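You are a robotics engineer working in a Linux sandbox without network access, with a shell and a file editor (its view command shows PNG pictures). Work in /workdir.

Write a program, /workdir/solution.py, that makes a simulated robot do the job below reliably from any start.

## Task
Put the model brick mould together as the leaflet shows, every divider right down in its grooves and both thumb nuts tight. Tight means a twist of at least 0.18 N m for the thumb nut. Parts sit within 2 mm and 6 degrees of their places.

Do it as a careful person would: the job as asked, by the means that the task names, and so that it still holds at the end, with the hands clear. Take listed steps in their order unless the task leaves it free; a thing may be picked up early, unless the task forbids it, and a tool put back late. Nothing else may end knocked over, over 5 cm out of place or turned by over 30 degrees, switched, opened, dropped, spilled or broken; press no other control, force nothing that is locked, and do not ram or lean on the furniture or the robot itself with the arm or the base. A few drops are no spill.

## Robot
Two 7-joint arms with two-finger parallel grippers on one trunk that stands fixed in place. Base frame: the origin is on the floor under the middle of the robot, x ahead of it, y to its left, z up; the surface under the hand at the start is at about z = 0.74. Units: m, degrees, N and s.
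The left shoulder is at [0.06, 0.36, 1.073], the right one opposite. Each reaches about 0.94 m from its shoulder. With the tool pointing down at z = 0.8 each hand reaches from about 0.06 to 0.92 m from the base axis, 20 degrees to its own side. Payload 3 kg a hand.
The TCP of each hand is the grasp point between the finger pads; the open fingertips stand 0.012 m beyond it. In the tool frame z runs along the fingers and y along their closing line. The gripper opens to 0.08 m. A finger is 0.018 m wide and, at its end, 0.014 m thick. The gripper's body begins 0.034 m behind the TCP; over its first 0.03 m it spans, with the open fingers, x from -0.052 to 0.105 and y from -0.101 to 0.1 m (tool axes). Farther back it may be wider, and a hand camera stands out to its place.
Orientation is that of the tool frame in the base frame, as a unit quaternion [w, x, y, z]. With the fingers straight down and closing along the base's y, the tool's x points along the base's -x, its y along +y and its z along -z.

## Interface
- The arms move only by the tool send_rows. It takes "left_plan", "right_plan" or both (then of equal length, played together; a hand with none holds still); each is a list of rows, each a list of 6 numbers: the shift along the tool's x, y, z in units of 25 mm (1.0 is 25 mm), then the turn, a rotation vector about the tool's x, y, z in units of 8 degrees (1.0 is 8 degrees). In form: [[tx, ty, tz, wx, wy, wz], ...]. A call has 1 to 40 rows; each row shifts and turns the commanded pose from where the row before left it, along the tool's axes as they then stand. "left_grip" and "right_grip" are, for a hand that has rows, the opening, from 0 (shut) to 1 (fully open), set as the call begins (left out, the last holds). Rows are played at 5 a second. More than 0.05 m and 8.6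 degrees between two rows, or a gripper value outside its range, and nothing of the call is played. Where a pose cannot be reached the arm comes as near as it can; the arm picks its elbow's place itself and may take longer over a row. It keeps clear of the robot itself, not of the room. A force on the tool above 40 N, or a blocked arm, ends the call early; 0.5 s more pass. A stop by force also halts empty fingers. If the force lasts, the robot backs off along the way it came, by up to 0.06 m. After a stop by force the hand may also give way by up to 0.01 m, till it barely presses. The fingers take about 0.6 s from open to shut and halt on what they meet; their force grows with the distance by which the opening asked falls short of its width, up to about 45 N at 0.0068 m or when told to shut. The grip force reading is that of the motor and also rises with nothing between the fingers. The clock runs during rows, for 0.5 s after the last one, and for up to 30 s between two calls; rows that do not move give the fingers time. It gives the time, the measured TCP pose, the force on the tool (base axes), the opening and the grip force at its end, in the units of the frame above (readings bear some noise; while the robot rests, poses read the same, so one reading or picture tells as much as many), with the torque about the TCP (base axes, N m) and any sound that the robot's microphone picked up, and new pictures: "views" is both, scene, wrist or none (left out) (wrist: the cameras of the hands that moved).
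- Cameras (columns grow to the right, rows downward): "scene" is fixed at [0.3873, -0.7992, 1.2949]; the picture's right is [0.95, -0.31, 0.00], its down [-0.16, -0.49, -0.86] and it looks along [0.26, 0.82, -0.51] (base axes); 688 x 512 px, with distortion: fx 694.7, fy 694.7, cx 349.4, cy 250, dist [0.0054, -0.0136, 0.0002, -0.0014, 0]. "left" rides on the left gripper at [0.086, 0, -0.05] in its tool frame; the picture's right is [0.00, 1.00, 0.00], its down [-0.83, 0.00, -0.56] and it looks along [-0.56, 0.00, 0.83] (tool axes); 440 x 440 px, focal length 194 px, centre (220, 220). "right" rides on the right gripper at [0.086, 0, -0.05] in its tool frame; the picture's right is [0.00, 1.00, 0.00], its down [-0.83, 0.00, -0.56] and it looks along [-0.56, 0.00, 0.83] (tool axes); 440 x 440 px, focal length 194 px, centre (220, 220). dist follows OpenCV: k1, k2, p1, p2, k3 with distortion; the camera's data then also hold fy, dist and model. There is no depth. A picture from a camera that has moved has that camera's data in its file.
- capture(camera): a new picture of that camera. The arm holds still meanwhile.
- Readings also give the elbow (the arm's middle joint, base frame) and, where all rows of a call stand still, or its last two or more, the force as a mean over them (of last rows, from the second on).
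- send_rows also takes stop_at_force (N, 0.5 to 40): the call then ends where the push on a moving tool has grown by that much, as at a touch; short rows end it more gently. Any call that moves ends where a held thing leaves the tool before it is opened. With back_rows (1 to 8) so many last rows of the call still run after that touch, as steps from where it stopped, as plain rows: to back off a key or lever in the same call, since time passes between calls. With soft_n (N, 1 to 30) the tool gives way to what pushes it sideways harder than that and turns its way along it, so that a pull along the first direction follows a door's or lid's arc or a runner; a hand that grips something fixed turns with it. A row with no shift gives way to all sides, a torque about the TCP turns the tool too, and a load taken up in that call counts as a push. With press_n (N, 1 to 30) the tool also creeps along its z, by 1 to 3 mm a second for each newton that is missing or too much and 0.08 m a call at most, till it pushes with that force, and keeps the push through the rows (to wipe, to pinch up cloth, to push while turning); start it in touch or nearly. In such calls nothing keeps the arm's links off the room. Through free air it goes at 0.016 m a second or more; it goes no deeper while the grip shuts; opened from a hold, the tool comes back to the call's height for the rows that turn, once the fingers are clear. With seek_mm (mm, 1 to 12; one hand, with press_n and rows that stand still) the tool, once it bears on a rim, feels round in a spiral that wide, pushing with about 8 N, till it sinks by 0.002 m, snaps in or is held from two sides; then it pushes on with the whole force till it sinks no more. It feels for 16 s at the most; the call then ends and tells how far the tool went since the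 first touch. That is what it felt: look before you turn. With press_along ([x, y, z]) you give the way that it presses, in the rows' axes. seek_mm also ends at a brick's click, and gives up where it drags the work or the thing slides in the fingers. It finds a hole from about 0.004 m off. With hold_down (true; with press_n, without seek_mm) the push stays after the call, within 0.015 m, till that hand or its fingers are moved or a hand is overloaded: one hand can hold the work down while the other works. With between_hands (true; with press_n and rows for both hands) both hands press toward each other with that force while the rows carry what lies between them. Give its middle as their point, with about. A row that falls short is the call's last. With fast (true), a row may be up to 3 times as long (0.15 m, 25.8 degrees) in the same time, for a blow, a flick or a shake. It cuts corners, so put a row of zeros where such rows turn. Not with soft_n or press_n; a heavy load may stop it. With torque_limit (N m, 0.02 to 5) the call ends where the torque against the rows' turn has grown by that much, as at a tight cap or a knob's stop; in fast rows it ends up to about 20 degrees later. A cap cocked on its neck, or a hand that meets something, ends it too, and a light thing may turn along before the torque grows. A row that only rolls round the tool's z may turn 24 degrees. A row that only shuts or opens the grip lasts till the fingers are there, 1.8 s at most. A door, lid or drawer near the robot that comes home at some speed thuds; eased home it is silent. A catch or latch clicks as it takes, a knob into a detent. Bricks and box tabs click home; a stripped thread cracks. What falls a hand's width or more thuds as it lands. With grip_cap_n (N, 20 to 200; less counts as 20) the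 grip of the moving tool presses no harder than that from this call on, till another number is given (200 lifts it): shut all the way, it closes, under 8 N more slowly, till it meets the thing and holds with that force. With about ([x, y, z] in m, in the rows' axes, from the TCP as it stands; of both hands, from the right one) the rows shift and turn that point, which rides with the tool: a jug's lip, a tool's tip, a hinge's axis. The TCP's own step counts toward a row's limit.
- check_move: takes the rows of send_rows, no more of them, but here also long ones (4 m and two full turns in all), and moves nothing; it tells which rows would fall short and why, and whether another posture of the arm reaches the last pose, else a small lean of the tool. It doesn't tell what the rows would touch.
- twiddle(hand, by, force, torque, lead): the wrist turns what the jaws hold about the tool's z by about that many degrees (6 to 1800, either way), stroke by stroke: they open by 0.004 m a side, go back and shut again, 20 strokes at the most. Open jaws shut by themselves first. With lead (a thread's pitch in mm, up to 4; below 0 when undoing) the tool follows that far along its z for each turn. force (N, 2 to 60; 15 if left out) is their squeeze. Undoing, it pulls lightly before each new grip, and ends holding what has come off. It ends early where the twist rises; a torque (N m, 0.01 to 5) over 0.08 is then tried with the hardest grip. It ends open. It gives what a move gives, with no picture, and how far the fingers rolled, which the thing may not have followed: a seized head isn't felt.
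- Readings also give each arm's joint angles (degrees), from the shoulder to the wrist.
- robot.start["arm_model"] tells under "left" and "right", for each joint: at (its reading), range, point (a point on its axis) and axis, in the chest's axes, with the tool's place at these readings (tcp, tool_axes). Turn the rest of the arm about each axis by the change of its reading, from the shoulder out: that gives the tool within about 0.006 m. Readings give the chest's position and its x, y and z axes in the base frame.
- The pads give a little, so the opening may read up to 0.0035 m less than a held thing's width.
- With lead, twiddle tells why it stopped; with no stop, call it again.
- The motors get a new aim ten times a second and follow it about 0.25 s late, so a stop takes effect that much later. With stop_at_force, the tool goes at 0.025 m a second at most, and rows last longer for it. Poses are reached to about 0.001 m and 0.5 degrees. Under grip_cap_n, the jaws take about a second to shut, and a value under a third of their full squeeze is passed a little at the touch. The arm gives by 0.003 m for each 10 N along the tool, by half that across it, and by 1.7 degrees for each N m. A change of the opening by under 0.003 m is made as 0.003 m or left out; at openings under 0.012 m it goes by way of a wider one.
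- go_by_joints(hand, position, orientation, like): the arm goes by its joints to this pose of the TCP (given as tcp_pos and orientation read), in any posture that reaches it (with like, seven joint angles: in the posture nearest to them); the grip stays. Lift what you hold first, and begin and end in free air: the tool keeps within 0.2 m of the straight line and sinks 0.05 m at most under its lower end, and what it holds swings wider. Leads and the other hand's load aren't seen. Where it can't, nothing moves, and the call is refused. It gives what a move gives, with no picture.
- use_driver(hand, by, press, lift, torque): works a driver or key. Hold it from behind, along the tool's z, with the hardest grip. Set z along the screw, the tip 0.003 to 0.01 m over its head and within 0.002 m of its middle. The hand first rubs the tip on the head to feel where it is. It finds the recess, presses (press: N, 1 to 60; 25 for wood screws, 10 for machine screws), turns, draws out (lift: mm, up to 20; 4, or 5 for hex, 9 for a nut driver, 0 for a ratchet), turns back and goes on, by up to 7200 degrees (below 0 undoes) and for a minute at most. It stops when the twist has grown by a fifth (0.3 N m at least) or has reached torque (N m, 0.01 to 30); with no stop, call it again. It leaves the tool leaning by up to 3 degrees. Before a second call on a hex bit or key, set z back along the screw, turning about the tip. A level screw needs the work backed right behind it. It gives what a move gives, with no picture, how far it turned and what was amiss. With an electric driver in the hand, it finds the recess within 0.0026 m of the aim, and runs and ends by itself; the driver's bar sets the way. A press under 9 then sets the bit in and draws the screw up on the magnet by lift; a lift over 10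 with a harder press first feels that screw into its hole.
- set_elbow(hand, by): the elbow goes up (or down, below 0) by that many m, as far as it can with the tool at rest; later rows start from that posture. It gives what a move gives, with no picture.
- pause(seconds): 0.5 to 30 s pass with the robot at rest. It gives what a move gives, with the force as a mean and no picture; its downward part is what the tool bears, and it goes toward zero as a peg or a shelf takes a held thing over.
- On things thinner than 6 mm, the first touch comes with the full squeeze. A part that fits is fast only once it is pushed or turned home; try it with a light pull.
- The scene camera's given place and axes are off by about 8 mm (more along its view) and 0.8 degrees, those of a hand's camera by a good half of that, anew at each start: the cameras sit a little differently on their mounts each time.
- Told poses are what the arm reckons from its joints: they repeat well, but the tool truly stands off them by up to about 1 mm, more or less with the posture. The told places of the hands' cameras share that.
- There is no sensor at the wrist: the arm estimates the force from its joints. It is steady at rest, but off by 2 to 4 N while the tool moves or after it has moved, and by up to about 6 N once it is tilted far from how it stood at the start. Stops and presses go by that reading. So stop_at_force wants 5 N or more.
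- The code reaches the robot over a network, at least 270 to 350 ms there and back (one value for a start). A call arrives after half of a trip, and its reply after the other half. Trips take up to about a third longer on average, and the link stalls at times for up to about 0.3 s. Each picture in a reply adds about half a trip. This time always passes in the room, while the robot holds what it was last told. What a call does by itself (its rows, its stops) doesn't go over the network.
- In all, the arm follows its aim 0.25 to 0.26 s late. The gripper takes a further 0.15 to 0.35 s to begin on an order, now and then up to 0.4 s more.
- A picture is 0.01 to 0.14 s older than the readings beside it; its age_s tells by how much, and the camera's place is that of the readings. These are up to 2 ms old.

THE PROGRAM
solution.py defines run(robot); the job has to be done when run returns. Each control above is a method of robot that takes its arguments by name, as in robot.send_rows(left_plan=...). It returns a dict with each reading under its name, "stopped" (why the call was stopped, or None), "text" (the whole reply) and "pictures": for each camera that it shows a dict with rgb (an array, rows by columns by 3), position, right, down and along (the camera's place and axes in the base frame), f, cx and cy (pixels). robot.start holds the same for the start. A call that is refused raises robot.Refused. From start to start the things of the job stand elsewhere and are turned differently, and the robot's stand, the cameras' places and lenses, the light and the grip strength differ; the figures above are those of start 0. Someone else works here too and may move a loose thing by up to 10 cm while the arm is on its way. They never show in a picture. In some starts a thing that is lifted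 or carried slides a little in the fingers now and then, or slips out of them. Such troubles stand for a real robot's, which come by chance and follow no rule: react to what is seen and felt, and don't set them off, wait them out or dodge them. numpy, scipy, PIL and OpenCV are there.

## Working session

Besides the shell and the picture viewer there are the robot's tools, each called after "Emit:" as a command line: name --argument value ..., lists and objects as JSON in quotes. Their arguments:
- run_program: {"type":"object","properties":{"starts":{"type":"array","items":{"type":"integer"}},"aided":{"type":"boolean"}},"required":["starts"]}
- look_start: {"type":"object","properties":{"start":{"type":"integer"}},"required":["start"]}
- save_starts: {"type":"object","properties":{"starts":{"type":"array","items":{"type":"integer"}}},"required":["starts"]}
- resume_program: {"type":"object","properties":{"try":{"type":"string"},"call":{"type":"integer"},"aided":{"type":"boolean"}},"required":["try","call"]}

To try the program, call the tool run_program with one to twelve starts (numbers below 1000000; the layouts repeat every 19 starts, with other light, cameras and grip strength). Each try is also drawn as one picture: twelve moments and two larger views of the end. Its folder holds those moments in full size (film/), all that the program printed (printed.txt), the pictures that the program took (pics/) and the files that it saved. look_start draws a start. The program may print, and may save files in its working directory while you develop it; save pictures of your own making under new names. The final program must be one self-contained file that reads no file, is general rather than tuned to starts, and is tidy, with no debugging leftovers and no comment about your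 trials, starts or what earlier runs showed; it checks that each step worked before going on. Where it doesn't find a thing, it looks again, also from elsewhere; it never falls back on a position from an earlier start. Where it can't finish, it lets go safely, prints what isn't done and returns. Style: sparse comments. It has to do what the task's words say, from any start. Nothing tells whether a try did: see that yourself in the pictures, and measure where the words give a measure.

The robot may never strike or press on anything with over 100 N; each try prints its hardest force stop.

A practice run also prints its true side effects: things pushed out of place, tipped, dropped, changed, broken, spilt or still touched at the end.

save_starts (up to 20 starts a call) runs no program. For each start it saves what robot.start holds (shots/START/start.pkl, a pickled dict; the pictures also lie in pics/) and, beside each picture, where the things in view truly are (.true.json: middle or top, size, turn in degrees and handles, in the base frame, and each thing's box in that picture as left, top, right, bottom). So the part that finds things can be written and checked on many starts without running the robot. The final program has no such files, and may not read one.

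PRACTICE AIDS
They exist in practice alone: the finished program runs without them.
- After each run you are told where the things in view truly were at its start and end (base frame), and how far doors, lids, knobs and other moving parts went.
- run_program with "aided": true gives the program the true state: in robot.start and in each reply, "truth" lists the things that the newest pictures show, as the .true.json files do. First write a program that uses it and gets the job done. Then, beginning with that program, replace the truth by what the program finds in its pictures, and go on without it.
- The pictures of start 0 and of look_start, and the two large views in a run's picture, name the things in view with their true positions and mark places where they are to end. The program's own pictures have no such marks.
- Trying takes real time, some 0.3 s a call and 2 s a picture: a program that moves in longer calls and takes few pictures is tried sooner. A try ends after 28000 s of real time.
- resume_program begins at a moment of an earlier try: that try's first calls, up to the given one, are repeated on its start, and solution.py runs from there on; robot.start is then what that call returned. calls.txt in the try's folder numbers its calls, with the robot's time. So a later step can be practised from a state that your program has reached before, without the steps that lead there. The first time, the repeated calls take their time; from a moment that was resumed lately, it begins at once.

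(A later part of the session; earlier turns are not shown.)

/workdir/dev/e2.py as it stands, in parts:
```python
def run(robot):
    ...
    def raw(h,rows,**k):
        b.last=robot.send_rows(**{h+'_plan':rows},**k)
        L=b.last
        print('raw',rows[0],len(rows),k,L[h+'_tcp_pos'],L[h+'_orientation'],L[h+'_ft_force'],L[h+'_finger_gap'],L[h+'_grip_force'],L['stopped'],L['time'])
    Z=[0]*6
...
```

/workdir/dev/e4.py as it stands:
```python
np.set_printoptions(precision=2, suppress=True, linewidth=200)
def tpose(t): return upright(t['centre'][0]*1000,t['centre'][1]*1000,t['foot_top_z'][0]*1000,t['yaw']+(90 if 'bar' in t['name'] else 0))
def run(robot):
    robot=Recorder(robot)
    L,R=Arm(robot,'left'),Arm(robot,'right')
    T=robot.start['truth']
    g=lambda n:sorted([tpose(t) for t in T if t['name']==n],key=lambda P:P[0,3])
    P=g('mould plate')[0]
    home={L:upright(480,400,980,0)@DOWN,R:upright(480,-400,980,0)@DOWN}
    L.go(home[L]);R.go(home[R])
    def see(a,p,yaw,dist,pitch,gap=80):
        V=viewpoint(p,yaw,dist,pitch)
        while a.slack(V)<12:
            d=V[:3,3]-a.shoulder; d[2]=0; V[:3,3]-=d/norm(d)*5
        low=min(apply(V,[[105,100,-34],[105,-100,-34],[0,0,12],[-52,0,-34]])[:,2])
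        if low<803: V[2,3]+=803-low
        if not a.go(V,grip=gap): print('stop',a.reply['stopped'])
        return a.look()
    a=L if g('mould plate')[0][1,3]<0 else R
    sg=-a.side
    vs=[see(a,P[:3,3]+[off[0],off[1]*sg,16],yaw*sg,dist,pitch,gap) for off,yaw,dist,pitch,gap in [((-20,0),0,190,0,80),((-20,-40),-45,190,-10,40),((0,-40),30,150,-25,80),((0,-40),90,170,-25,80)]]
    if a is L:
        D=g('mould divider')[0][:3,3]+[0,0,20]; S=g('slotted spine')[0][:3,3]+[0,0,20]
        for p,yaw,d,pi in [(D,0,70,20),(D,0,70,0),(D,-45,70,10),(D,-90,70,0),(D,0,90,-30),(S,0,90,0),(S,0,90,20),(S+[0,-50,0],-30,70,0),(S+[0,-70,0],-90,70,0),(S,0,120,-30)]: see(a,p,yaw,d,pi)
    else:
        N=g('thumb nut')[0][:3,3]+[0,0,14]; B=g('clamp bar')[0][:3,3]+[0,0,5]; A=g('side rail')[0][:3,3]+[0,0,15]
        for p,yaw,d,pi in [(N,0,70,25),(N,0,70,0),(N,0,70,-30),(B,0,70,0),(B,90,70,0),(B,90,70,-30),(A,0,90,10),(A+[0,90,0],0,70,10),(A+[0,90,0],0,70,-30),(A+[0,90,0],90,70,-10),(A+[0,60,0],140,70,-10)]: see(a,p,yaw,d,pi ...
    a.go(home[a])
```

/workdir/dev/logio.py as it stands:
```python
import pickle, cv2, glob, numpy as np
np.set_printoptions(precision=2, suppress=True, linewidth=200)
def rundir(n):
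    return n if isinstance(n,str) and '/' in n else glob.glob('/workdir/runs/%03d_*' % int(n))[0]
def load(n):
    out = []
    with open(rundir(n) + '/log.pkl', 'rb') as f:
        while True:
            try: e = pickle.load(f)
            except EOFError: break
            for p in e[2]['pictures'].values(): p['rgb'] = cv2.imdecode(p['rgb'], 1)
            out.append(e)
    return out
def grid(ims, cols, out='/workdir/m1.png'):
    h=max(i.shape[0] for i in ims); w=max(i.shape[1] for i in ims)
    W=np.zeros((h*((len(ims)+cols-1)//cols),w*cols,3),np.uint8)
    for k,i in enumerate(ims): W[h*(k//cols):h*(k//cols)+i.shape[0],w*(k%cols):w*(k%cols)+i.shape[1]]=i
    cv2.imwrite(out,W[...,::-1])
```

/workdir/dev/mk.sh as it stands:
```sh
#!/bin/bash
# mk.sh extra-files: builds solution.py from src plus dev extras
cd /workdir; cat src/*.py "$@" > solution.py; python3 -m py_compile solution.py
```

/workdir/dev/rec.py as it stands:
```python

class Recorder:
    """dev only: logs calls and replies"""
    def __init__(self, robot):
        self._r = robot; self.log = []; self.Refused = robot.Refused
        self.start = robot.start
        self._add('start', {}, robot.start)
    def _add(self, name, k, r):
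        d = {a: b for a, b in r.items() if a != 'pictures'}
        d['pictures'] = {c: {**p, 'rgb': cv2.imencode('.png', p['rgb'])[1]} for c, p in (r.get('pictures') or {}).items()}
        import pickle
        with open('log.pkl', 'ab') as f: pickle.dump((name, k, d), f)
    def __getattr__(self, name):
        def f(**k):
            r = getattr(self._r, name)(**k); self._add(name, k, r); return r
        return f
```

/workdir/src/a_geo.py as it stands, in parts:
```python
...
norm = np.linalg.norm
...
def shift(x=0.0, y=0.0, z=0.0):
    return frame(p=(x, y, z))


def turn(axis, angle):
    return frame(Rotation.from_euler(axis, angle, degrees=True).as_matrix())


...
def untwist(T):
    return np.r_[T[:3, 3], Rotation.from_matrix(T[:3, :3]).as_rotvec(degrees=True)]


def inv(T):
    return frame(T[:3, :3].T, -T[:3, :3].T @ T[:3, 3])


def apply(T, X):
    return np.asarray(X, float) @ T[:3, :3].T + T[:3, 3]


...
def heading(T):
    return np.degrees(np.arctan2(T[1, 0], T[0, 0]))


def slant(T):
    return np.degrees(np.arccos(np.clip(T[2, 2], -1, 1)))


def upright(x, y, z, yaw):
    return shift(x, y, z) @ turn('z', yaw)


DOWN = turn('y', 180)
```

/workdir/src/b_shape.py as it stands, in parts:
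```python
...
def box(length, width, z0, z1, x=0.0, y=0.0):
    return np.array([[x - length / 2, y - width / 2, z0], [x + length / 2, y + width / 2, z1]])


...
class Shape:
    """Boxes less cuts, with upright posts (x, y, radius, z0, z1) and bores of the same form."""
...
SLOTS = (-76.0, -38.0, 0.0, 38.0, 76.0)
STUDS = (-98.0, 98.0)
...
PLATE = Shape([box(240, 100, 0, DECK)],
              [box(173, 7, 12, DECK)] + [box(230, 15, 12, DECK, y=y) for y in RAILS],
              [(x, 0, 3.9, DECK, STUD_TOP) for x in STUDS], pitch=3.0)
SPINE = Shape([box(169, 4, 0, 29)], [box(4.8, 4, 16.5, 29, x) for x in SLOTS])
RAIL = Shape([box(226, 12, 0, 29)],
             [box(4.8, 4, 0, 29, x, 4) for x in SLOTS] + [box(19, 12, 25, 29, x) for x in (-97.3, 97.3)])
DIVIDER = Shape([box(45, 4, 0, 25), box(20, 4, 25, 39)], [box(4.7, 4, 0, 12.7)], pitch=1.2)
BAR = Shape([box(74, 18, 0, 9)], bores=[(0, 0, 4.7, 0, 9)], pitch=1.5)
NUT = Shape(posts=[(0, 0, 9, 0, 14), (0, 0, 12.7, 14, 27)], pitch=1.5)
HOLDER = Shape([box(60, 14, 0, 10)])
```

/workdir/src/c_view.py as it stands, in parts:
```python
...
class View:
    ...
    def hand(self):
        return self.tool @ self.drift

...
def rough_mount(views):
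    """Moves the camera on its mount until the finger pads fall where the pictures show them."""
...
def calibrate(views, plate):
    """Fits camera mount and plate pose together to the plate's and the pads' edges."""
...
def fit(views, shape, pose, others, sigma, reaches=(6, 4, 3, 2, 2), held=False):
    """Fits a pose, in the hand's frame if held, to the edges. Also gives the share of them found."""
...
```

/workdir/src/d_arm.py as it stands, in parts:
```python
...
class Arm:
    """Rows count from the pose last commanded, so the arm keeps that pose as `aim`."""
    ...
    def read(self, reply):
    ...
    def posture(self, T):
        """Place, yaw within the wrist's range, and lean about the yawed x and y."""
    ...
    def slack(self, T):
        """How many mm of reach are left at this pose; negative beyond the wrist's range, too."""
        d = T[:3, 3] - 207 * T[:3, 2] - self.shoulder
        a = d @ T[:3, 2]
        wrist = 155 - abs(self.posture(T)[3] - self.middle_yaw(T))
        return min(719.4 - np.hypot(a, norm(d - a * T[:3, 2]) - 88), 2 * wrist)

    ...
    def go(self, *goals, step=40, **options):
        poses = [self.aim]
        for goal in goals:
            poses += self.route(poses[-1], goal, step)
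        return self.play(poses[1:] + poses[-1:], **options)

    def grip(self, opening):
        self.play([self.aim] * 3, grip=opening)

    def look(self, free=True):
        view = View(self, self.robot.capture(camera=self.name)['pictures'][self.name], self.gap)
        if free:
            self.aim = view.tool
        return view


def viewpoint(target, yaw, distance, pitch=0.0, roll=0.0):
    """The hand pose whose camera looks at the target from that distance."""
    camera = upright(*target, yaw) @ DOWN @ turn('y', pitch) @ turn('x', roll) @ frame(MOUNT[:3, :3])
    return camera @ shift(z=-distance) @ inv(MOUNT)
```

```bash
cd /workdir; cat > dev/e5.py <<'E'
np.set_printoptions(precision=2, suppress=True, linewidth=200)
def dbg(*a):
    with open('dbg.txt','a') as f: print(*a,file=f)
def tpose(t): return upright(t['centre'][0]*1000,t['centre'][1]*1000,t['foot_top_z'][0]*1000,t['yaw']+(90 if 'bar' in t['name'] else 0))
SPH=Shape([box(184,14,0,10)])
def run(robot):
    robot=Recorder(robot)
    L,R=Arm(robot,'left'),Arm(robot,'right')
    T=robot.start['truth']
    g=lambda n:sorted([tpose(t) for t in T if t['name']==n],key=lambda P:P[0,3])
    P=g('mould plate')[0]
    home={L:upright(480,400,980,0)@DOWN,R:upright(480,-400,980,0)@DOWN}
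    L.go(home[L]);R.go(home[R])
    def see(a,p,yaw,dist,pitch,gap=80):
        V=viewpoint(p,yaw,dist,pitch)
        while a.slack(V)<12:
            d=V[:3,3]-a.shoulder; d[2]=0; V[:3,3]-=d/norm(d)*5
        low=min(apply(V,[[105,100,-34],[105,-100,-34],[0,0,12],[-52,0,-34]])[:,2])
        if low<815: V[2,3]+=815-low
        if not a.go(V,grip=gap): dbg('stop',a.reply['stopped'])
        return a.look()
    for a in (R,L):
        sg=-a.side
        vs=[see(a,P[:3,3]+[off[0],off[1]*sg,16],yaw*sg,dist,pitch,gap) for off,yaw,dist,pitch,gap in [((-20,0),0,190,0,80),((-20,-40),-45,190,-10,40),((0,-40),30,150,-25,80),((0,-40),90,170,-25,80)]]
        rough_mount(vs[:1]); a.plate=calibrate(vs,P); dbg(a.name,a.plate[:3,3],heading(a.plate)); a.go(home[a])
    built=[]
    def high(T,z=865): return shift(z=z-T[2,3])@T
    def do(a,name,S,X,Q,Gs,width,entry,holder=None,close=0):
        dbg('==',name,a.name)
        best=max(((min(a.slack(X@G),a.slack(a.plate@Q@s@G),40)-0.02*abs(a.posture(X@G)[3]-a.posture(a.plate@Q@s@G)[3])-slant(G@DOWN)*.5,i,j) for i,G in enumerate(Gs) for j,s in enumerate([np.eye(4)]+([turn('z',180)] if S is not RAIL else []))))
        G=Gs[best[1]]; Q=Q@turn('z',180*best[2]); dbg('slack',best)
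        yaw=a.posture(X@G)[3]; a.go(high(a.aim,max(a.aim[2,3],865)))
        c=apply(X,S.middle); v1=see(a,c,yaw+(50 if yaw*a.side>0 else -50)*-a.side,130,-5)
        op=min(80,width+24)
        a.go(high(X@G,840),X@G@shift(z=-35),grip=op); v2=a.look()
        oth=[(holder,X)] if holder else []
        X,q=fit([v1,v2],S,X,oth,[5,5,1.5,.2,.2,4]); dbg('pick',X[:3,3],heading(X),'%.2f'%q)
        ok=a.go(X@G@shift(z=-20),X@G,step=8); a.grip(close); dbg(ok,'gap',a.gap,a.reply[a.name+'_grip_force'],a.force)
        Hd=inv(G)
        ok=a.go(shift(z=20)@a.aim,step=6) and a.go(high(a.aim)); dbg('lift',ok,a.gap,a.force); v=a.look()
        sig=[3,.3,3,.5,3,.5] if abs(G[0,0])>.7 else [.3,3,3,3,.5,.5]
        H1,q=fit([v],S,Hd,[],sig,held=True); dbg('held',untwist(inv(Hd)@H1),'%.2f'%q); Hd=H1
        ok=a.go(high(a.plate@Q@inv(Hd)),shift(z=entry+5)@a.plate@Q@inv(Hd),step=25); dbg('carry',ok,a.gap,a.reply['stopped']); v=a.look()
        ctx=[(s,a.plate@t) for s,t in built]
        P2,q=fit([v],PLATE,a.plate,ctx+[(S,v.hand@Hd)],[2,2,.5,.05,.05,1],(3,2,2,2)); dbg('plate',untwist(inv(a.plate)@P2),'%.2f'%q); a.plate=P2
        H2,q=fit([v],S,inv(G),[],sig,held=True); dbg('held',untwist(G@H2),'%.2f'%q); Hd=H2
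        goal=a.plate@Q@inv(Hd)
        a.go(shift(z=entry+1.5)@goal,step=3); f0=a.force.copy()
        for z in list(np.arange(entry-1,-0.1,-max(1.5,entry/6)))+[0,-1,-2]:
            ok=a.go(shift(z=z)@goal,step=1,stop_at_force=8)
            dbg('  z %.1f'%z,ok,'at',apply(inv(a.plate@Q),apply(a.pose,Hd[:3,3])),'F',(a.force-f0)@a.plate[:3,:3],a.reply['text'][:0] if ok else a.reply['stopped'])
            if not ok or (a.force-f0)[2]>12: break
        if S is NUT:
            for k in range(3):
                r=a.read(robot.twiddle(hand=a.name,by=1800,lead=1.25,torque=0.3)); dbg(r['text'][:500].replace('\n','|'),'at',apply(inv(a.plate@Q),apply(a.pose,Hd[:3,3])))
                if r['stopped']: break
            a.aim=a.pose; a.grip(40)
        else:
            a.look(False); a.grip(min(80,a.gap+(4 if S is RAIL else 10))); dbg('open',a.gap,a.force-f0)
        a.go(shift(z=25)@a.aim,step=8); v=a.look(); a.go(high(a.aim))
        built.append((S,Q))
        F,q=fit([v],S,a.plate@Q,ctx+[(PLATE,a.plate)],[2,2,2,1,1,1],(3,2,2,2)); dbg('end',untwist(inv(a.plate@Q)@F),'%.2f'%q)
    def fam(z,yaws,rolls=(0,)): return [turn('z',y)@shift(z=z)@turn('x',r)@DOWN for y in yaws for r in rolls]
    do(L,'spine',SPINE,g('slotted spine')[0],shift(z=12),fam(27,(0,180)),4,4,SPH); L.go(home[L])
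    for X,Q in zip(g('side rail'),(shift(0,-25,12),shift(0,25,12)@turn('z',180))):
        do(R,'rail',RAIL,X,Q,fam(31,(0,180),(0,-8,8) if X[0,3]<780 else (-10,10)),12,4)
    R.go(home[R])
    for X,x in zip(g('mould divider'),SLOTS): do(L,'divider',DIVIDER,X,shift(x,0,16)@turn('z',90),fam(39,(90,-90)),20,25,HOLDER)
    L.go(home[L])
    for X,x in zip(g('clamp bar'),STUDS): do(R,'bar',BAR,X,shift(x,0,37)@turn('z',90),fam(13.5,(90,-90)),74,18)
    for X,x in zip(g('thumb nut'),STUDS): do(R,'nut',NUT,X,shift(x,0,46),fam(26,(90,)),26,9)
    R.go(home[R])
E
dev/mk.sh dev/rec.py dev/e5.py
```

```text
(no output)
```

Emit:
run_program --starts '[7]' --aided true

```text
start 7: the program ran to its end; ended at 950 s after 330 calls; force stops 0; side effects: none; picture: runs/007_start7/film.png
truly, at the start (base frame, m): mould plate middle [0.666, -0.028, 0.768], turned -77.0 degrees; slotted spine middle [0.773, 0.258, 0.764], turned -93.0 degrees; mould divider middle [0.572, 0.328, 0.769], turned -93.0 degrees; mould divider middle [0.566, 0.208, 0.769], turned -93.0 degrees; mould divider middle [0.636, 0.325, 0.769], turned -93.0 degrees; mould divider middle [0.631, 0.205, 0.769], turned -93.0 degrees; mould divider middle [0.698, 0.262, 0.769], turned -93.0 degrees; side rail middle [0.755, -0.336, 0.762], turned -91.0 degrees; clamp bar middle [0.642, -0.244, 0.752], turned -91.0 degrees; side rail middle [0.82, -0.337, 0.762], turned -91.0 degrees; clamp bar middle [0.641, -0.304, 0.752], turned -91.0 degrees; thumb nut middle [0.605, -0.368, 0.761], turned -91.0 degrees; thumb nut middle [0.664, -0.419, 0.761], turned -91.0 degrees; clamp parts board middle [0.715, -0.335, 0.744], turned -91.0 degrees; divider parts board middle [0.678, 0.263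, 0.75], turned -93.0 degrees
truly, at the end (base frame, m): mould plate middle [0.663, -0.028, 0.768], turned -78.0 degrees; slotted spine middle [0.663, -0.029, 0.767], turned -78.0 degrees; mould divider middle [0.655, 0.008, 0.777], turned -168.0 degrees; mould divider middle [0.647, 0.045, 0.777], turned -168.0 degrees; mould divider middle [0.671, -0.066, 0.777], turned -168.0 degrees; mould divider middle [0.663, -0.029, 0.777], turned -168.0 degrees; mould divider middle [0.679, -0.103, 0.777], turned -168.0 degrees; side rail middle [0.638, -0.034, 0.767], turned -78.0 degrees; clamp bar middle [0.706, -0.182, 0.744], turned -75.0 degrees; side rail middle [0.84, -0.338, 0.754], turned -91.0 degrees; clamp bar middle [0.643, 0.066, 0.778], turned -77.0 degrees; thumb nut middle [0.643, 0.066, 0.798], turned -1.0 degrees; thumb nut middle [0.683, -0.123, 0.8], turned -78.0 degrees; divider parts board middle [0.678, 0.263, 0.75], turned -93.0 degrees; clamp parts board middle [0.715, -0.335, 0.744], turned -91.0 degrees
```

```bash
cd /workdir; cat runs/007_start7/dbg.txt | cut -c1-600
```

```text
right [666.66 -28.6  741.  ] -77.29822097537486
left [664.86 -29.14 739.62] -77.30019462679329
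== spine left
slack (np.float64(39.68600389326372), 0, 0)
pick [772.16 257.51 748.79] -92.8925949674622 0.67
True gap 3.7 33.0 [-1.5  0.8 -0.5]
lift True 3.7 [-0.2  0.3  0.8]
held [-0.71  0.01  0.76  0.09  0.23  0.04] 0.82
carry True 3.7 None
plate [-0.   -0.16 -0.09 -0.01  0.02  0.04] 0.72
held [-0.48 -0.02  0.38 -0.03 -0.02 -0.03] 0.88
  z 3.0 True at [-1.14  1.13  3.95] F [-0.99 -0.29  1.7 ] 
  z 1.5 True at [-1.18  1.12  3.55] F [-3.87 -0.35  3.7 ] 
  z 0.0 True at [-1.33  1.47  2.45] F [-4.79 -0.76  4.1 ] 
  z 0.0 True at [-1.33  1.47  2.35] F [-4.67 -0.69  4.1 ] 
  z -1.0 True at [-1.48  1.6   2.15] F [-5.41 -1.24  5.7 ] 
  z -2.0 True at [-1.41  1.01  0.26] F [-1.37  0.31  1.6 ] 
open 13.799999999999999 [-0.9  1.3 -2.2]
end [-0.84 -0.06  0.89  0.01  0.07 -0.19] 0.91
== rail right
slack (np.float64(39.72596442902825), 3, 0)
pick [ 755.84 -337.04  747.26] -91.08342709460179 0.85
True gap 11.5 33.3 [-0.3 -1.  -0.1]
lift True 11.5 [ 0.6  0.1 -1.3]
held [ 0.46 -0.03  0.27  0.13 -0.39 -0.04] 0.87
carry True 11.5 None
plate [-0.01 -0.27 -0.01 -0.01 -0.01  0.14] 0.70
held [ 0.54 -0.02  0.48  0.15 -0.48 -0.03] 0.85
  z 3.0 True at [-1.24 -0.26  2.79] F [ 0.47 -0.62  1.7 ] 
  z 1.5 True at [-0.41  0.08  0.28] F [ 1.96 -0.86 -1.5 ] 
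  z 0.0 True at [-0.61 -0.3  -0.72] F [0.09 0.39 0.  ] 
  z 0.0 True at [-0.55 -0.27 -0.82] F [-0.4  0.5 -0.1] 
  z -1.0 True at [-0.4  -0.21 -1.31] F [ 2.04 -1.39  1.6 ] 
  z -2.0 True at [-0.5  -0.21 -1.31] F [1.16 0.15 1.8 ] 
open 15.7 [1.3 0.1 0. ]
end [-0.01  0.07 -0.18  0.19 -0.39 -0.04] 0.82
== rail right
slack (np.float64(25.656298980470545), 1, 0)
pick [ 821.13 -337.24  747.27] -91.02808015522565 0.75
True gap 11.700000000000001 32.7 [ 1.   0.9 -1.2]
lift False 0.0 [-0.7  0.   0. ]
held [-0.39  0.06  0.36 -0.11  0.56 -0.15] 0.33
carry True 0.0 None
plate [ 0.13 -0.4   0.51  0.   -0.01 -0.04] 0.67
held [-0.53 -0.34  1.29  0.57  0.56  0.06] 0.39
  z 3.0 True at [1.95 0.72 2.69] F [0.38 0.32 0.1 ] 
  z 1.5 True at [2.09 0.9  0.49] F [-0.52  0.43 -0.3 ] 
  z 0.0 True at [ 1.82  1.06 -0.61] F [-0.29  0.99 -0.1 ] 
  z 0.0 True at [ 1.72  1.08 -0.61] F [-0.19  0.97 -0.2 ] 
  z -1.0 True at [ 1.78  0.86 -1.71] F [-0.33  0.79 -0.2 ] 
  z -2.0 True at [ 1.82  1.06 -2.71] F [0.02 0.1  0.  ] 
open 4.0 [ 0.2 -0.1  0.2]
end [-0.04 -0.1  -0.18  0.1   0.09  0.08] 0.16
== divider left
slack (np.float64(38.514811469331), 0, 1)
pick [564.7  207.46 751.67] -92.37072166244455 0.48
True gap 19.0 32.4 [1.1 0.9 0.2]
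lift True 19.0 [1.2 1.9 0.4]
held [ 0.05 -0.8   0.57  0.68 -0.04  0.02] 0.62
carry True 19.0 None
plate [-0.26  0.12  0.16  0.   -0.01  0.03] 0.78
held [ 0.03 -1.78 -1.07 -3.33  0.01  0.01] 0.64
  z 24.0 True at [-0.98 -0.63 24.98] F [-1.13  0.46  2.  ] 
  z 19.8 True at [-1.2  -1.06 19.18] F [-3.48 -0.44 -0.7 ] 
  z 15.7 True at [-1.4  -1.01 15.68] F [-2.89 -0.06 -1.2 ] 
  z 11.5 True at [-1.27 -0.17 12.68] F [-2.82  0.23  0.1 ] 
  z 7.3 True at [-1.08 -0.21  8.58] F [-2.09  1.19 -0.3 ] 
  z 3.2 True at [-1.1  -0.05  4.18] F [-2.23  1.02  0.1 ] 
  z 0.0 True at [-1.11  0.1   2.68] F [-4.31 -0.46  4.1 ] 
  z -1.0 True at [-1.22  0.12  2.58] F [-3.93 -0.14  5.7 ] 
  z -2.0 True at [-1.32  0.14  2.58] F [-4.14 -0.6   7.6 ] 
open 29.1 [ 0.9 -0.9 -0.5]
end [-0.28  0.59  0.23  0.46  0.28 -0.27] 0.69
== divider left
slack (np.float64(38.51547040159153), 0, 1)
pick [570.59 327.34 751.36] -92.33656078036255 0.43
True gap 19.0 32.9 [ 0.6 -0.1  1.5]
lift True 19.0 [-0.7  1.   0.3]
held [ 0.05 -0.09  0.89  1.89  0.   -0.01] 0.60
carry True 19.0 None
plate [ 0.   -0.04  0.05  0.   -0.01 -0.03] 0.69
held [ 0.06 -0.5  -0.49 -0.69  0.01 -0.  ] 0.42
  z 24.0 True at [-0.92 -0.77 24.56] F [ 0.7  -0.98 -0.5 ] 
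  z 19.8 True at [-0.75 -0.92 20.16] F [ 1.07 -1.16  0.5 ] 
  z 15.7 True at [-1.04 -0.85 16.66] F [ 1.08 -1.58  0.1 ] 
  z 11.5 True at [-1.23 -0.81 12.86] F [ 0.93 -1.34  0.7 ] 
  z 7.3 True at [-0.92 -0.77  8.46] F [ 1.4  -0.62  1.  ] 
  z 3.2 True at [-1.34 -0.81  7.36] F [-0.6  -2.63  7.2 ] 
  z 0.0 True at [-1.53 -0.24  7.26] F [-2.33 -4.4  13.2 ] 
open 29.1 [-0.1 -1.2  1.3]
end [-0.43 -0.09  0.41 -0.01 -0.11  0.03] 0.58
== divider left
slack (np.float64(38.514869541029505), 0, 1)
pick [629.56 204.26 751.9 ] -92.30637229989493 0.47
True gap 19.0 32.5 [0.3 1.1 1.1]
lift True 19.0 [ 0.2  0.3 -1.6]
held [ 0.16 -0.86 -0.69 -0.13 -0.03  0.01] 0.55
carry True 19.0 None
plate [ 0.39  0.02  0.14  0.01  0.01 -0.02] 0.86
held [ 0.1  -1.16 -0.43 -0.58  0.04 -0.04] 0.51
  z 24.0 True at [-1.91 -0.47 25.88] F [-1.24 -0.03  3.3 ] 
  z 19.8 True at [-1.29 -0.76 20.18] F [-3.6   1.32  0.2 ] 
  z 15.7 True at [-1.2  -0.78 15.68] F [-3.29  0.43  0.7 ] 
  z 11.5 True at [-1.42 -0.85 13.28] F [-3.87  1.49  4.  ] 
  z 7.3 True at [-1.63 -0.89  8.18] F [-2.78  0.42  0.5 ] 
  z 3.2 True at [-1.42 -0.85  3.88] F [-4.01  0.39  1.  ] 
  z 0.0 True at [-1.77 -0.72  3.28] F [-4.81 -0.86  6.4 ] 
  z -1.0 True at [-1.76 -0.72  3.28] F [-5.6 -1.2  7.9] 
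  z -2.0 True at [-1.84 -0.6   3.28] F [-6.34 -1.75  9.7 ] 
open 29.1 [-0.2  1.5  0.1]
end [-0.54 -0.48  0.36 -0.03  0.16 -0.27] 0.61
== divider left
slack (np.float64(38.51440871621163), 0, 1)
pick [635.63 324.09 751.32] -92.38471928887202 0.43
True gap 19.0 32.8 [-0.6  1.   1.3]
lift True 19.0 [-1.5  0.2  0.3]
held [ 0.05 -1.82 -1.   -3.26 -0.01  0.01] 0.58
carry True 19.0 None
plate [-0.    0.23 -0.02  0.    0.    0.09] 0.79
held [ 0.08 -1.11  0.9   0.07  0.03 -0.01] 0.39
  z 24.0 True at [-0.9  -0.91 24.74] F [ 0.14  0.17 -0.2 ] 
  z 19.8 True at [-0.91 -0.49 20.64] F [ 0.61 -0.04  0.2 ] 
  z 15.7 True at [-0.88 -0.81 16.44] F [-1.19  1.09  0.3 ] 
  z 11.5 True at [-0.78 -0.83 12.44] F [-0.75  1.2   1.9 ] 
  z 7.3 True at [-1.   -0.88  8.44] F [0.   0.92 1.2 ] 
  z 3.2 True at [-1.15 -0.89  7.14] F [-1.51 -0.78  6.8 ] 
  z 0.0 True at [-1.23 -0.77  7.14] F [-3.27 -2.64 12.3 ] 
open 29.1 [0. 0. 1.]
end [-0.25 -0.65  0.35 -0.17 -0.03  0.05] 0.65
== divider left
slack (np.float64(26.73502632423376), 0, 1)
pick [697.61 260.99 751.5 ] -92.4555088596676 0.50
True gap 19.0 32.8 [-1.   0.4 -0.6]
lift True 19.0 [0.1 1.1 0.8]
held [ 0.13 -1.16 -1.6  -2.83  0.02  0.01] 0.70
carry True 19.0 None
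plate [-0.6  -0.1  -0.01  0.    0.   -0.01] 0.89
held [ 0.15 -0.2  -0.55  0.51  0.02 -0.03] 0.44
  z 24.0 True at [-1.24 -0.59 23.7 ] F [-0.66 -2.   -1.1 ] 
  z 19.8 True at [-1.32 -0.47 19.6 ] F [-0.19 -2.62 -1.2 ] 
  z 15.7 True at [-1.08 -0.31 15.4 ] F [-0.16 -2.53 -0.7 ] 
  z 11.5 True at [-1.05 -0.22 11.2 ] F [ 0.7 -1.9 -0.3] 
  z 7.3 True at [-1.57 -0.71  7.9 ] F [ 0.24 -1.18 -1.  ] 
  z 3.2 True at [-1.55 -0.61  3.5 ] F [ 0.15 -2.5  -1.2 ] 
  z 0.0 True at [-1.58 -0.3   3.2 ] F [-1.7  -3.41  4.4 ] 
  z -1.0 True at [-1.68 -0.28  3.2 ] F [-2.32 -3.88  6.1 ] 
  z -2.0 True at [-1.76 -0.16  3.2 ] F [-2.86 -4.48  7.8 ] 
open 29.1 [-2.  -0.3 -0.7]
end [-0.96 -0.15  0.28 -0.04  0.28 -0.24] 0.60
== bar right
slack (np.float64(39.72383467401224), 0, 0)
pick [ 641.39 -304.17  746.67] -0.9897870178010408 0.96
True gap 73.1 32.1 [ 0.6 -0.3  3.1]
lift True 73.1 [ 0.  -0.1 -0.8]
held [-0.08  2.1  -2.5  -0.24  0.04 -0.07] 0.72
carry True 73.1 None
plate [ 0.68  0.26 -1.01  0.   -0.01  0.08] 0.88
held [-0.03  0.75 -1.63 -1.42  0.12 -0.1 ] 0.77
  z 17.0 True at [ 0.52  1.71 16.07] F [-0.07 -0.29 -0.1 ] 
  z 14.0 True at [ 0.69  1.57 13.37] F [-0.13  0.34 -0.6 ] 
  z 11.0 True at [0.52 1.71 9.97] F [-0.25  0.26  0.1 ] 
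  z 8.0 True at [0.56 1.91 6.87] F [-0.5   0.94  1.2 ] 
  z 5.0 True at [0.56 1.91 4.07] F [0.09 0.39 1.4 ] 
  z 2.0 True at [0.59 2.13 1.77] F [1.09 0.26 2.3 ] 
  z 0.0 True at [0.69 2.11 1.57] F [ 1.5  -0.65  5.5 ] 
  z -1.0 True at [0.65 2.15 1.57] F [ 1.93 -1.47  7.6 ] 
  z -2.0 True at [0.65 2.15 1.47] F [ 2.09 -2.12  9.3 ] 
open 80.0 [ 0.5 -0.5  0.7]
end [ 0.49  0.38 -0.38 -0.05 -0.04  0.05] 0.34
== bar right
slack (np.float64(39.722257152449025), 0, 0)
pick [ 642.7  -244.05  746.33] -0.9049302332620375 0.96
True gap 73.1 33.2 [-0.8  2.1  4.9]
lift True 73.1 [-0.4  1.2  0.2]
held [-0.08  0.59 -1.91 -1.33  0.11  0.02] 0.73
carry True 73.1 None
plate [-0.35  0.08 -0.11  0.    0.02  0.02] 0.83
held [-0.07  0.64 -1.92 -1.2   0.14  0.  ] 0.70
  z 17.0 True at [-0.94  1.65 16.08] F [-0.41 -0.01  0.9 ] 
  z 14.0 True at [-0.7   1.92 14.98] F [-0.17 -1.19  5.5 ] 
  z 11.0 True at [ 0.15  1.84 14.98] F [ 0.06 -2.89 11.3 ] 
  z 8.0 True at [ 0.37  1.81 14.88] F [-0.83 -4.53 17.1 ] 
open 80.0 [-0.2  0.1  0.7]
end [-0.32 -0.43 -0.04  0.04  0.42 -0.42] 0.15
== nut right
slack (np.float64(39.7219478629862), 0, 0)
pick [ 605.88 -368.78  746.29] -90.99999937889406 0.63
True gap 25.6 32.7 [ 0.5 -0.1 -0.3]
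lift True 25.6 [ 0.8  0.4 -0.9]
held [-0.11 -0.23  0.14 -1.87  0.02 -0.  ] 0.76
carry True 25.6 None
plate [-0.31  0.22  0.16  0.01  0.   -0.04] 0.79
held [-0.12 -0.17  0.18 -1.77  0.04 -0.  ] 0.77
  z 8.0 True at [-0.78 -0.27  6.98] F [-0.22  1.28 -1.3 ] 
  z 6.5 True at [-0.45 -0.14  5.88] F [ 0.82  0.43 -0.4 ] 
  z 5.0 True at [-0.45 -0.14  5.88] F [0.44 1.03 2.2 ] 
  z 3.5 True at [-0.45 -0.14  5.88] F [ 0.93 -0.42  5.9 ] 
  z 2.0 True at [-0.45 -0.14  5.88] F [ 1.22 -1.41  7.9 ] 
  z 0.5 True at [-0.49 -0.08  5.88] F [ 1.33 -1.84  9.8 ] 
  z 0.0 True at [-0.47  0.02  5.88] F [ 1.85 -2.68 11.7 ] 
  z -1.0 True at [-0.47  0.02  5.88] F [ 1.95 -3.62 13.7 ] 
time: 584.3|left_tcp_pos: [0.4816, 0.4003, 0.9811]|left_orientation: [-0.001, 0.001, 1.0, 0.001]|left_ft_force: [-0.2, 0.3, 0.4]|left_mean force: [-0.17, 0.27, 0.41]|left_torque: [-0.01, 0.11, 0.11]|left_finger_gap: 0.0291|left_grip_force: 0.0|left_joint angles: [-72.1, -32.9, 66.4, 146.2, 37.3, 54.8, -33.4]|left_elbow: [0.088, 0.1999, 1.356]|right_tcp_pos: [0.6411, 0.0667, 0.8163]|right_orientation: [0.006, 0.69, 0.724, 0.006]|right_ft_force: [0.6, 0.5, 0.6]|right_mean force: [0.58, 0.48, 0.28] at [-0.76 -3.01  3.98]
time: 647.7|left_tcp_pos: [0.4816, 0.4003, 0.9811]|left_orientation: [-0.001, 0.001, 1.0, 0.001]|left_ft_force: [0.2, 0.2, -0.3]|left_mean force: [0.18, 0.16, -0.3]|left_torque: [-0.1, 0.12, 0.12]|left_finger_gap: 0.0291|left_grip_force: 0.0|left_joint angles: [-72.0, -32.7, 66.3, 146.2, 37.2, 54.7, -33.3]|left_elbow: [0.0881, 0.2011, 1.3571]|right_tcp_pos: [0.6412, 0.0682, 0.8139]|right_orientation: [0.006, 0.692, 0.722, -0.001]|right_ft_force: [0.1, 0.7, 0.5]|right_mean force: [-0.09, 0.19, 0. at [-2.   -2.88  1.57]
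time: 710.0|left_tcp_pos: [0.4816, 0.4003, 0.9811]|left_orientation: [-0.001, 0.001, 1.0, 0.001]|left_ft_force: [-0.1, 1.3, -0.7]|left_mean force: [-0.05, 1.3, -0.75]|left_torque: [-0.39, 0.03, 0.07]|left_finger_gap: 0.0291|left_grip_force: 0.0|left_joint angles: [-71.9, -32.6, 66.2, 146.2, 37.0, 54.7, -33.2]|left_elbow: [0.0872, 0.2011, 1.357]|right_tcp_pos: [0.6406, 0.0676, 0.8109]|right_orientation: [0.003, 0.692, 0.722, -0.009]|right_ft_force: [1.1, -0.8, -0.2]|right_mean force: [1.28, -0.65 at [-1.45 -4.03 -1.43]
end [ 0.4  -0.42 -0.33  0.03 -0.    0.  ] 0.23
== nut right
slack (np.float64(39.72279272229442), 0, 0)
pick [ 664.96 -419.86  746.54] -91.00000329438271 0.63
True gap 25.6 32.9 [-0.6  0.8  0. ]
lift True 25.6 [ 0.5  0.3 -0.8]
held [-0.03 -0.72  0.67 -1.86 -0.01  0.  ] 0.75
carry True 25.6 None
plate [-0.74 -0.69  0.14 -0.   -0.    0.23] 0.49
held [ 0.01 -0.6   0.67 -1.75  0.03 -0.  ] 0.87
  z 8.0 True at [-1.39 -0.2   6.14] F [-1.3  -0.72 -0.4 ] 
  z 6.5 True at [-1.39 -0.2   6.14] F [-0.5  -0.81  1.  ] 
  z 5.0 True at [-1.48 -0.18  6.14] F [ 0.01 -1.75  5.7 ] 
  z 3.5 True at [-1.48 -0.18  6.14] F [ 0.04 -2.47  7.5 ] 
  z 2.0 True at [-1.48 -0.18  6.04] F [ 0.22 -3.03  9.6 ] 
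  z 0.5 True at [-1.53 -0.12  6.04] F [ 0.11 -4.85 13.5 ] 
time: 820.4|left_tcp_pos: [0.4816, 0.4003, 0.9811]|left_orientation: [-0.001, 0.001, 1.0, 0.001]|left_ft_force: [-1.4, 1.3, 1.3]|left_mean force: [-1.43, 1.27, 1.26]|left_torque: [-0.15, -0.23, -0.06]|left_finger_gap: 0.0291|left_grip_force: 0.0|left_joint angles: [-71.7, -32.4, 66.1, 146.2, 36.8, 54.5, -33.0]|left_elbow: [0.0869, 0.202, 1.3578]|right_tcp_pos: [0.6836, -0.1229, 0.8188]|right_orientation: [0.013, 0.234, 0.972, 0.007]|right_ft_force: [0.3, 0.5, 0.1]|right_mean force: [0.51, 0.54,  at [-2.08 -3.76  6.75]
time: 884.2|left_tcp_pos: [0.4816, 0.4003, 0.9811]|left_orientation: [-0.001, 0.001, 1.0, 0.001]|left_ft_force: [-0.6, 1.7, 0.3]|left_mean force: [-0.6, 1.71, 0.34]|left_torque: [-0.32, -0.28, -0.04]|left_finger_gap: 0.0291|left_grip_force: 0.0|left_joint angles: [-71.5, -32.2, 65.9, 146.2, 36.6, 54.4, -32.9]|left_elbow: [0.0871, 0.2029, 1.3579]|right_tcp_pos: [0.6831, -0.1226, 0.817]|right_orientation: [0.007, 0.808, 0.589, 0.009]|right_ft_force: [-0.5, -0.3, 0.8]|right_mean force: [-0.37, -0.3 at [-2.46 -3.6   4.96]
time: 941.4|left_tcp_pos: [0.4816, 0.4003, 0.9811]|left_orientation: [-0.001, 0.001, 1.0, 0.001]|left_ft_force: [-2.0, 1.1, 0.6]|left_mean force: [-2.01, 1.14, 0.59]|left_torque: [-0.07, -0.16, 0.08]|left_finger_gap: 0.0291|left_grip_force: 0.1|left_joint angles: [-71.4, -32.1, 65.8, 146.3, 36.5, 54.4, -32.8]|left_elbow: [0.0871, 0.204, 1.359]|right_tcp_pos: [0.6829, -0.1232, 0.8162]|right_orientation: [0.01, 0.005, 1.0, -0.003]|right_ft_force: [-0.1, 0.8, -0.1]|right_mean force: [-0.08, 0.87, - at [-1.41 -4.93  4.14]
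end [-0.42 -0.84 -0.36  0.13  0.14 -0.  ] 0.22
```

View /workdir/runs/007_start7/film.png

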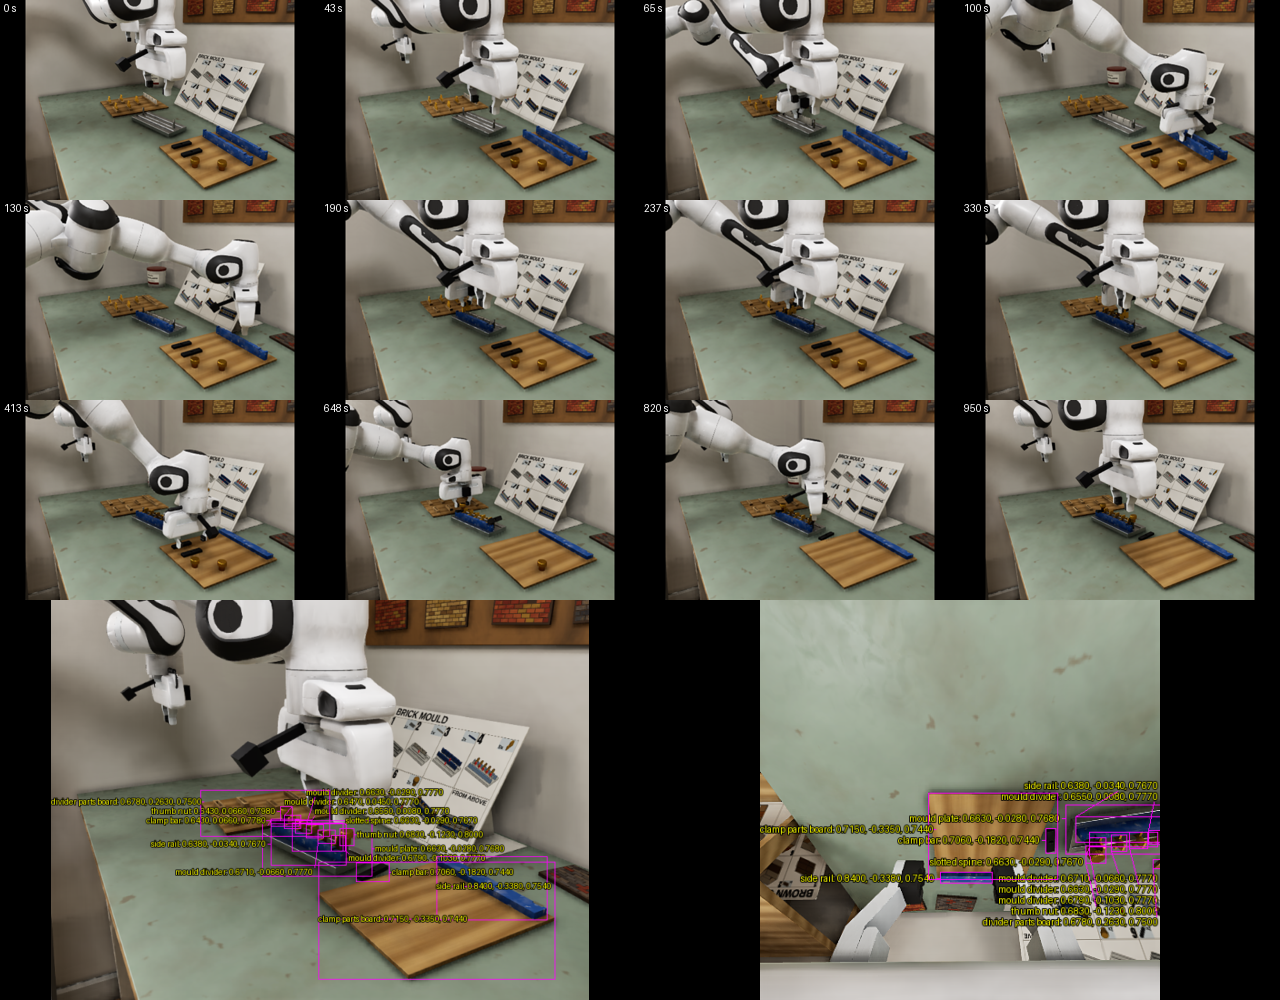

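```bash
cd /workdir; export OMP_NUM_THREADS=1; cat > dev/calls.py <<'E'
from logio import *
import sys,re
L=load(sys.argv[1]); a,b=int(sys.argv[2]),int(sys.argv[3])
for i,(n,k,r) in enumerate(L):
    if not a<=i<=b: continue
    h=k.get('hand') or k.get('camera') or ('left' if 'left_plan' in k else 'right')
    extra=[l for l in r['text'].split('\n') if not re.match(r'(time|left_|right_|chest|picture|.*\.png)',l)]
    print(i,n,h[0],{x:y for x,y in k.items() if 'plan' not in x and x not in('camera','hand')},len(k.get(h+'_plan',[])) or '',*([r['time'],np.array(r[h+'_tcp_pos'])*1000,r[h+'_ft_force'],'gap %.1f'%(r[h+'_finger_gap']*1000)] if 'time' in r and h+'_tcp_pos' in r else []),r['stopped'] or '',' '.join(extra)[:int(sys.argv[4]) if len(sys.argv)>4 else 250])
E
python3 - <<'E'
import sys; sys.path.insert(0,'/workdir/dev')
from logio import *
import re
L=load(7)
for i,(n,k,r) in enumerate(L):
    extra=[l for l in r['text'].split('\n') if not re.match(r'(time|left_|right_|chest|picture|.*\.png)',l) and 'joints allow' not in l]
    if (extra and n!='capture' and i) or r['stopped']: print(i,n,r['stopped'],' '.join(extra)[:420])
print([ (k,type(v).__name__) for k,v in [e for e in L if e[0]=='twiddle'][0][2].items() if not k.startswith(('left','right'))])
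E
```

```text
78 send_rows stopped in row 3 (right hand): the held thing left the tool; the commanded pose is now the measured one stopped in row 3 (right hand): the held thing left the tool; the commanded pose is now the measured one
297 twiddle None fingers rolled: 1000.0 strokes: 7
298 twiddle None fingers rolled: 900.0 strokes: 6
299 twiddle None fingers rolled: 900.0 strokes: 6
323 twiddle None fingers rolled: 745.0 strokes: 8
324 twiddle None fingers rolled: 980.0 strokes: 6
325 twiddle the twist at the wrist rose to the torque asked for fingers rolled: 492.0 strokes: 6 stopped: the twist at the wrist rose to the torque asked for
[('stopped', 'NoneType'), ('text', 'str'), ('time', 'float'), ('chest position', 'list'), ('chest axes', 'list'), ('fingers rolled', 'float'), ('strokes', 'int'), ('truth', 'list'), ('pictures', 'dict')]
```

```bash
cd /workdir; export OMP_NUM_THREADS=1; ls -la --time-style=full-iso runs/007_start7 | head -12; ls -l --time-style=full-iso solution.py; python3 - <<'E'
import sys; sys.path.insert(0,'/workdir/dev')
from logio import *
L=load(7)
P=[(i,p['rgb']) for i,(n,k,r) in enumerate(L) if n=='capture' for p in r['pictures'].values()]
print([i for i,_ in P])
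Q=P[8:]
sel=[Q[3],Q[9],Q[14],Q[20],Q[21],Q[22],Q[27],Q[28],Q[51],Q[57],Q[58],Q[63]]
grid([cv2.putText(im.copy(),str(i),(5,20),0,.7,(255,0,0),2) for i,im in sel],4)
for t in L[-1][2]['truth'] or [e for e in L if e[2].get('truth')][-1][2]['truth']: print(t['name'],t['centre'],t['foot_top_z'],t['tilt'],{k:v for k,v in t.items() if k not in('name','centre','foot_top_z','tilt','size','yaw','box')})
E
```

```text
total 27064
drwxr-xr-x  4 agent agent     4096 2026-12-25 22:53:32.389490145 +0000 .
drwxr-xr-x 14 agent agent     4096 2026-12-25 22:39:01.725529245 +0000 ..
-rw-r--r--  1 agent agent     6928 1970-01-01 00:00:00.000000000 +0000 calls.txt
-rw-r--r--  1 agent agent    13282 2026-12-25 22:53:06.109491325 +0000 dbg.txt
drwxr-xr-x  2 agent agent     4096 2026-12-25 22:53:32.345490147 +0000 film
-rw-r--r--  1 agent agent  1408657 1970-01-01 00:00:00.000000000 +0000 film.png
-rw-r--r--  1 agent agent 26232520 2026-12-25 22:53:07.803126631 +0000 log.pkl
drwxr-xr-x  2 agent agent     4096 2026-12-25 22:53:05.251750216 +0000 pics
-rw-r--r--  1 agent agent        0 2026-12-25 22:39:02.060082271 +0000 printed.txt
-rw-r--r--  1 agent agent    25653 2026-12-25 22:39:01.736647670 +0000 solution.py
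-rw-r--r-- 1 agent agent 25653 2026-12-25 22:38:43.277530074 +0000 solution.py
[4, 6, 8, 10, 13, 15, 17, 19, 23, 25, 30, 32, 40, 43, 48, 50, 55, 57, 65, 68, 72, 74, 79, 81, 89, 92, 97, 99, 104, 106, 117, 120, 124, 126, 131, 133, 142, 145, 149, 151, 156, 158, 169, 172, 176, 178, 183, 185, 194, 197, 201, 203, 208, 210, 221, 224, 229, 231, 236, 238, 249, 252, 256, 258, 263, 265, 271, 274, 278, 280, 285, 287, 302, 306, 308, 313, 315, 328]
mould plate [0.663, -0.028, 0.768] [0.74, 0.795] 0 {}
slotted spine [0.663, -0.029, 0.767] [0.753, 0.782] 0 {}
mould divider [0.655, 0.008, 0.777] [0.758, 0.797] 0 {}
mould divider [0.647, 0.045, 0.777] [0.758, 0.797] 0 {}
mould divider [0.671, -0.066, 0.777] [0.758, 0.797] 0 {}
mould divider [0.663, -0.029, 0.777] [0.758, 0.797] 0 {}
mould divider [0.679, -0.103, 0.777] [0.758, 0.797] 0 {}
side rail [0.638, -0.034, 0.767] [0.753, 0.782] 0 {}
clamp bar [0.706, -0.182, 0.744] [0.74, 0.749] 0 {}
side rail [0.84, -0.338, 0.754] [0.748, 0.76] 90 {}
clamp bar [0.643, 0.066, 0.778] [0.765, 0.791] 13 {}
thumb nut [0.643, 0.066, 0.798] [0.785, 0.812] 0 {}
thumb nut [0.683, -0.123, 0.8] [0.787, 0.814] 0 {}
divider parts board [0.678, 0.263, 0.75] [0.74, 0.76] 0 {}
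clamp parts board [0.715, -0.335, 0.744] [0.74, 0.748] 0 {}
```

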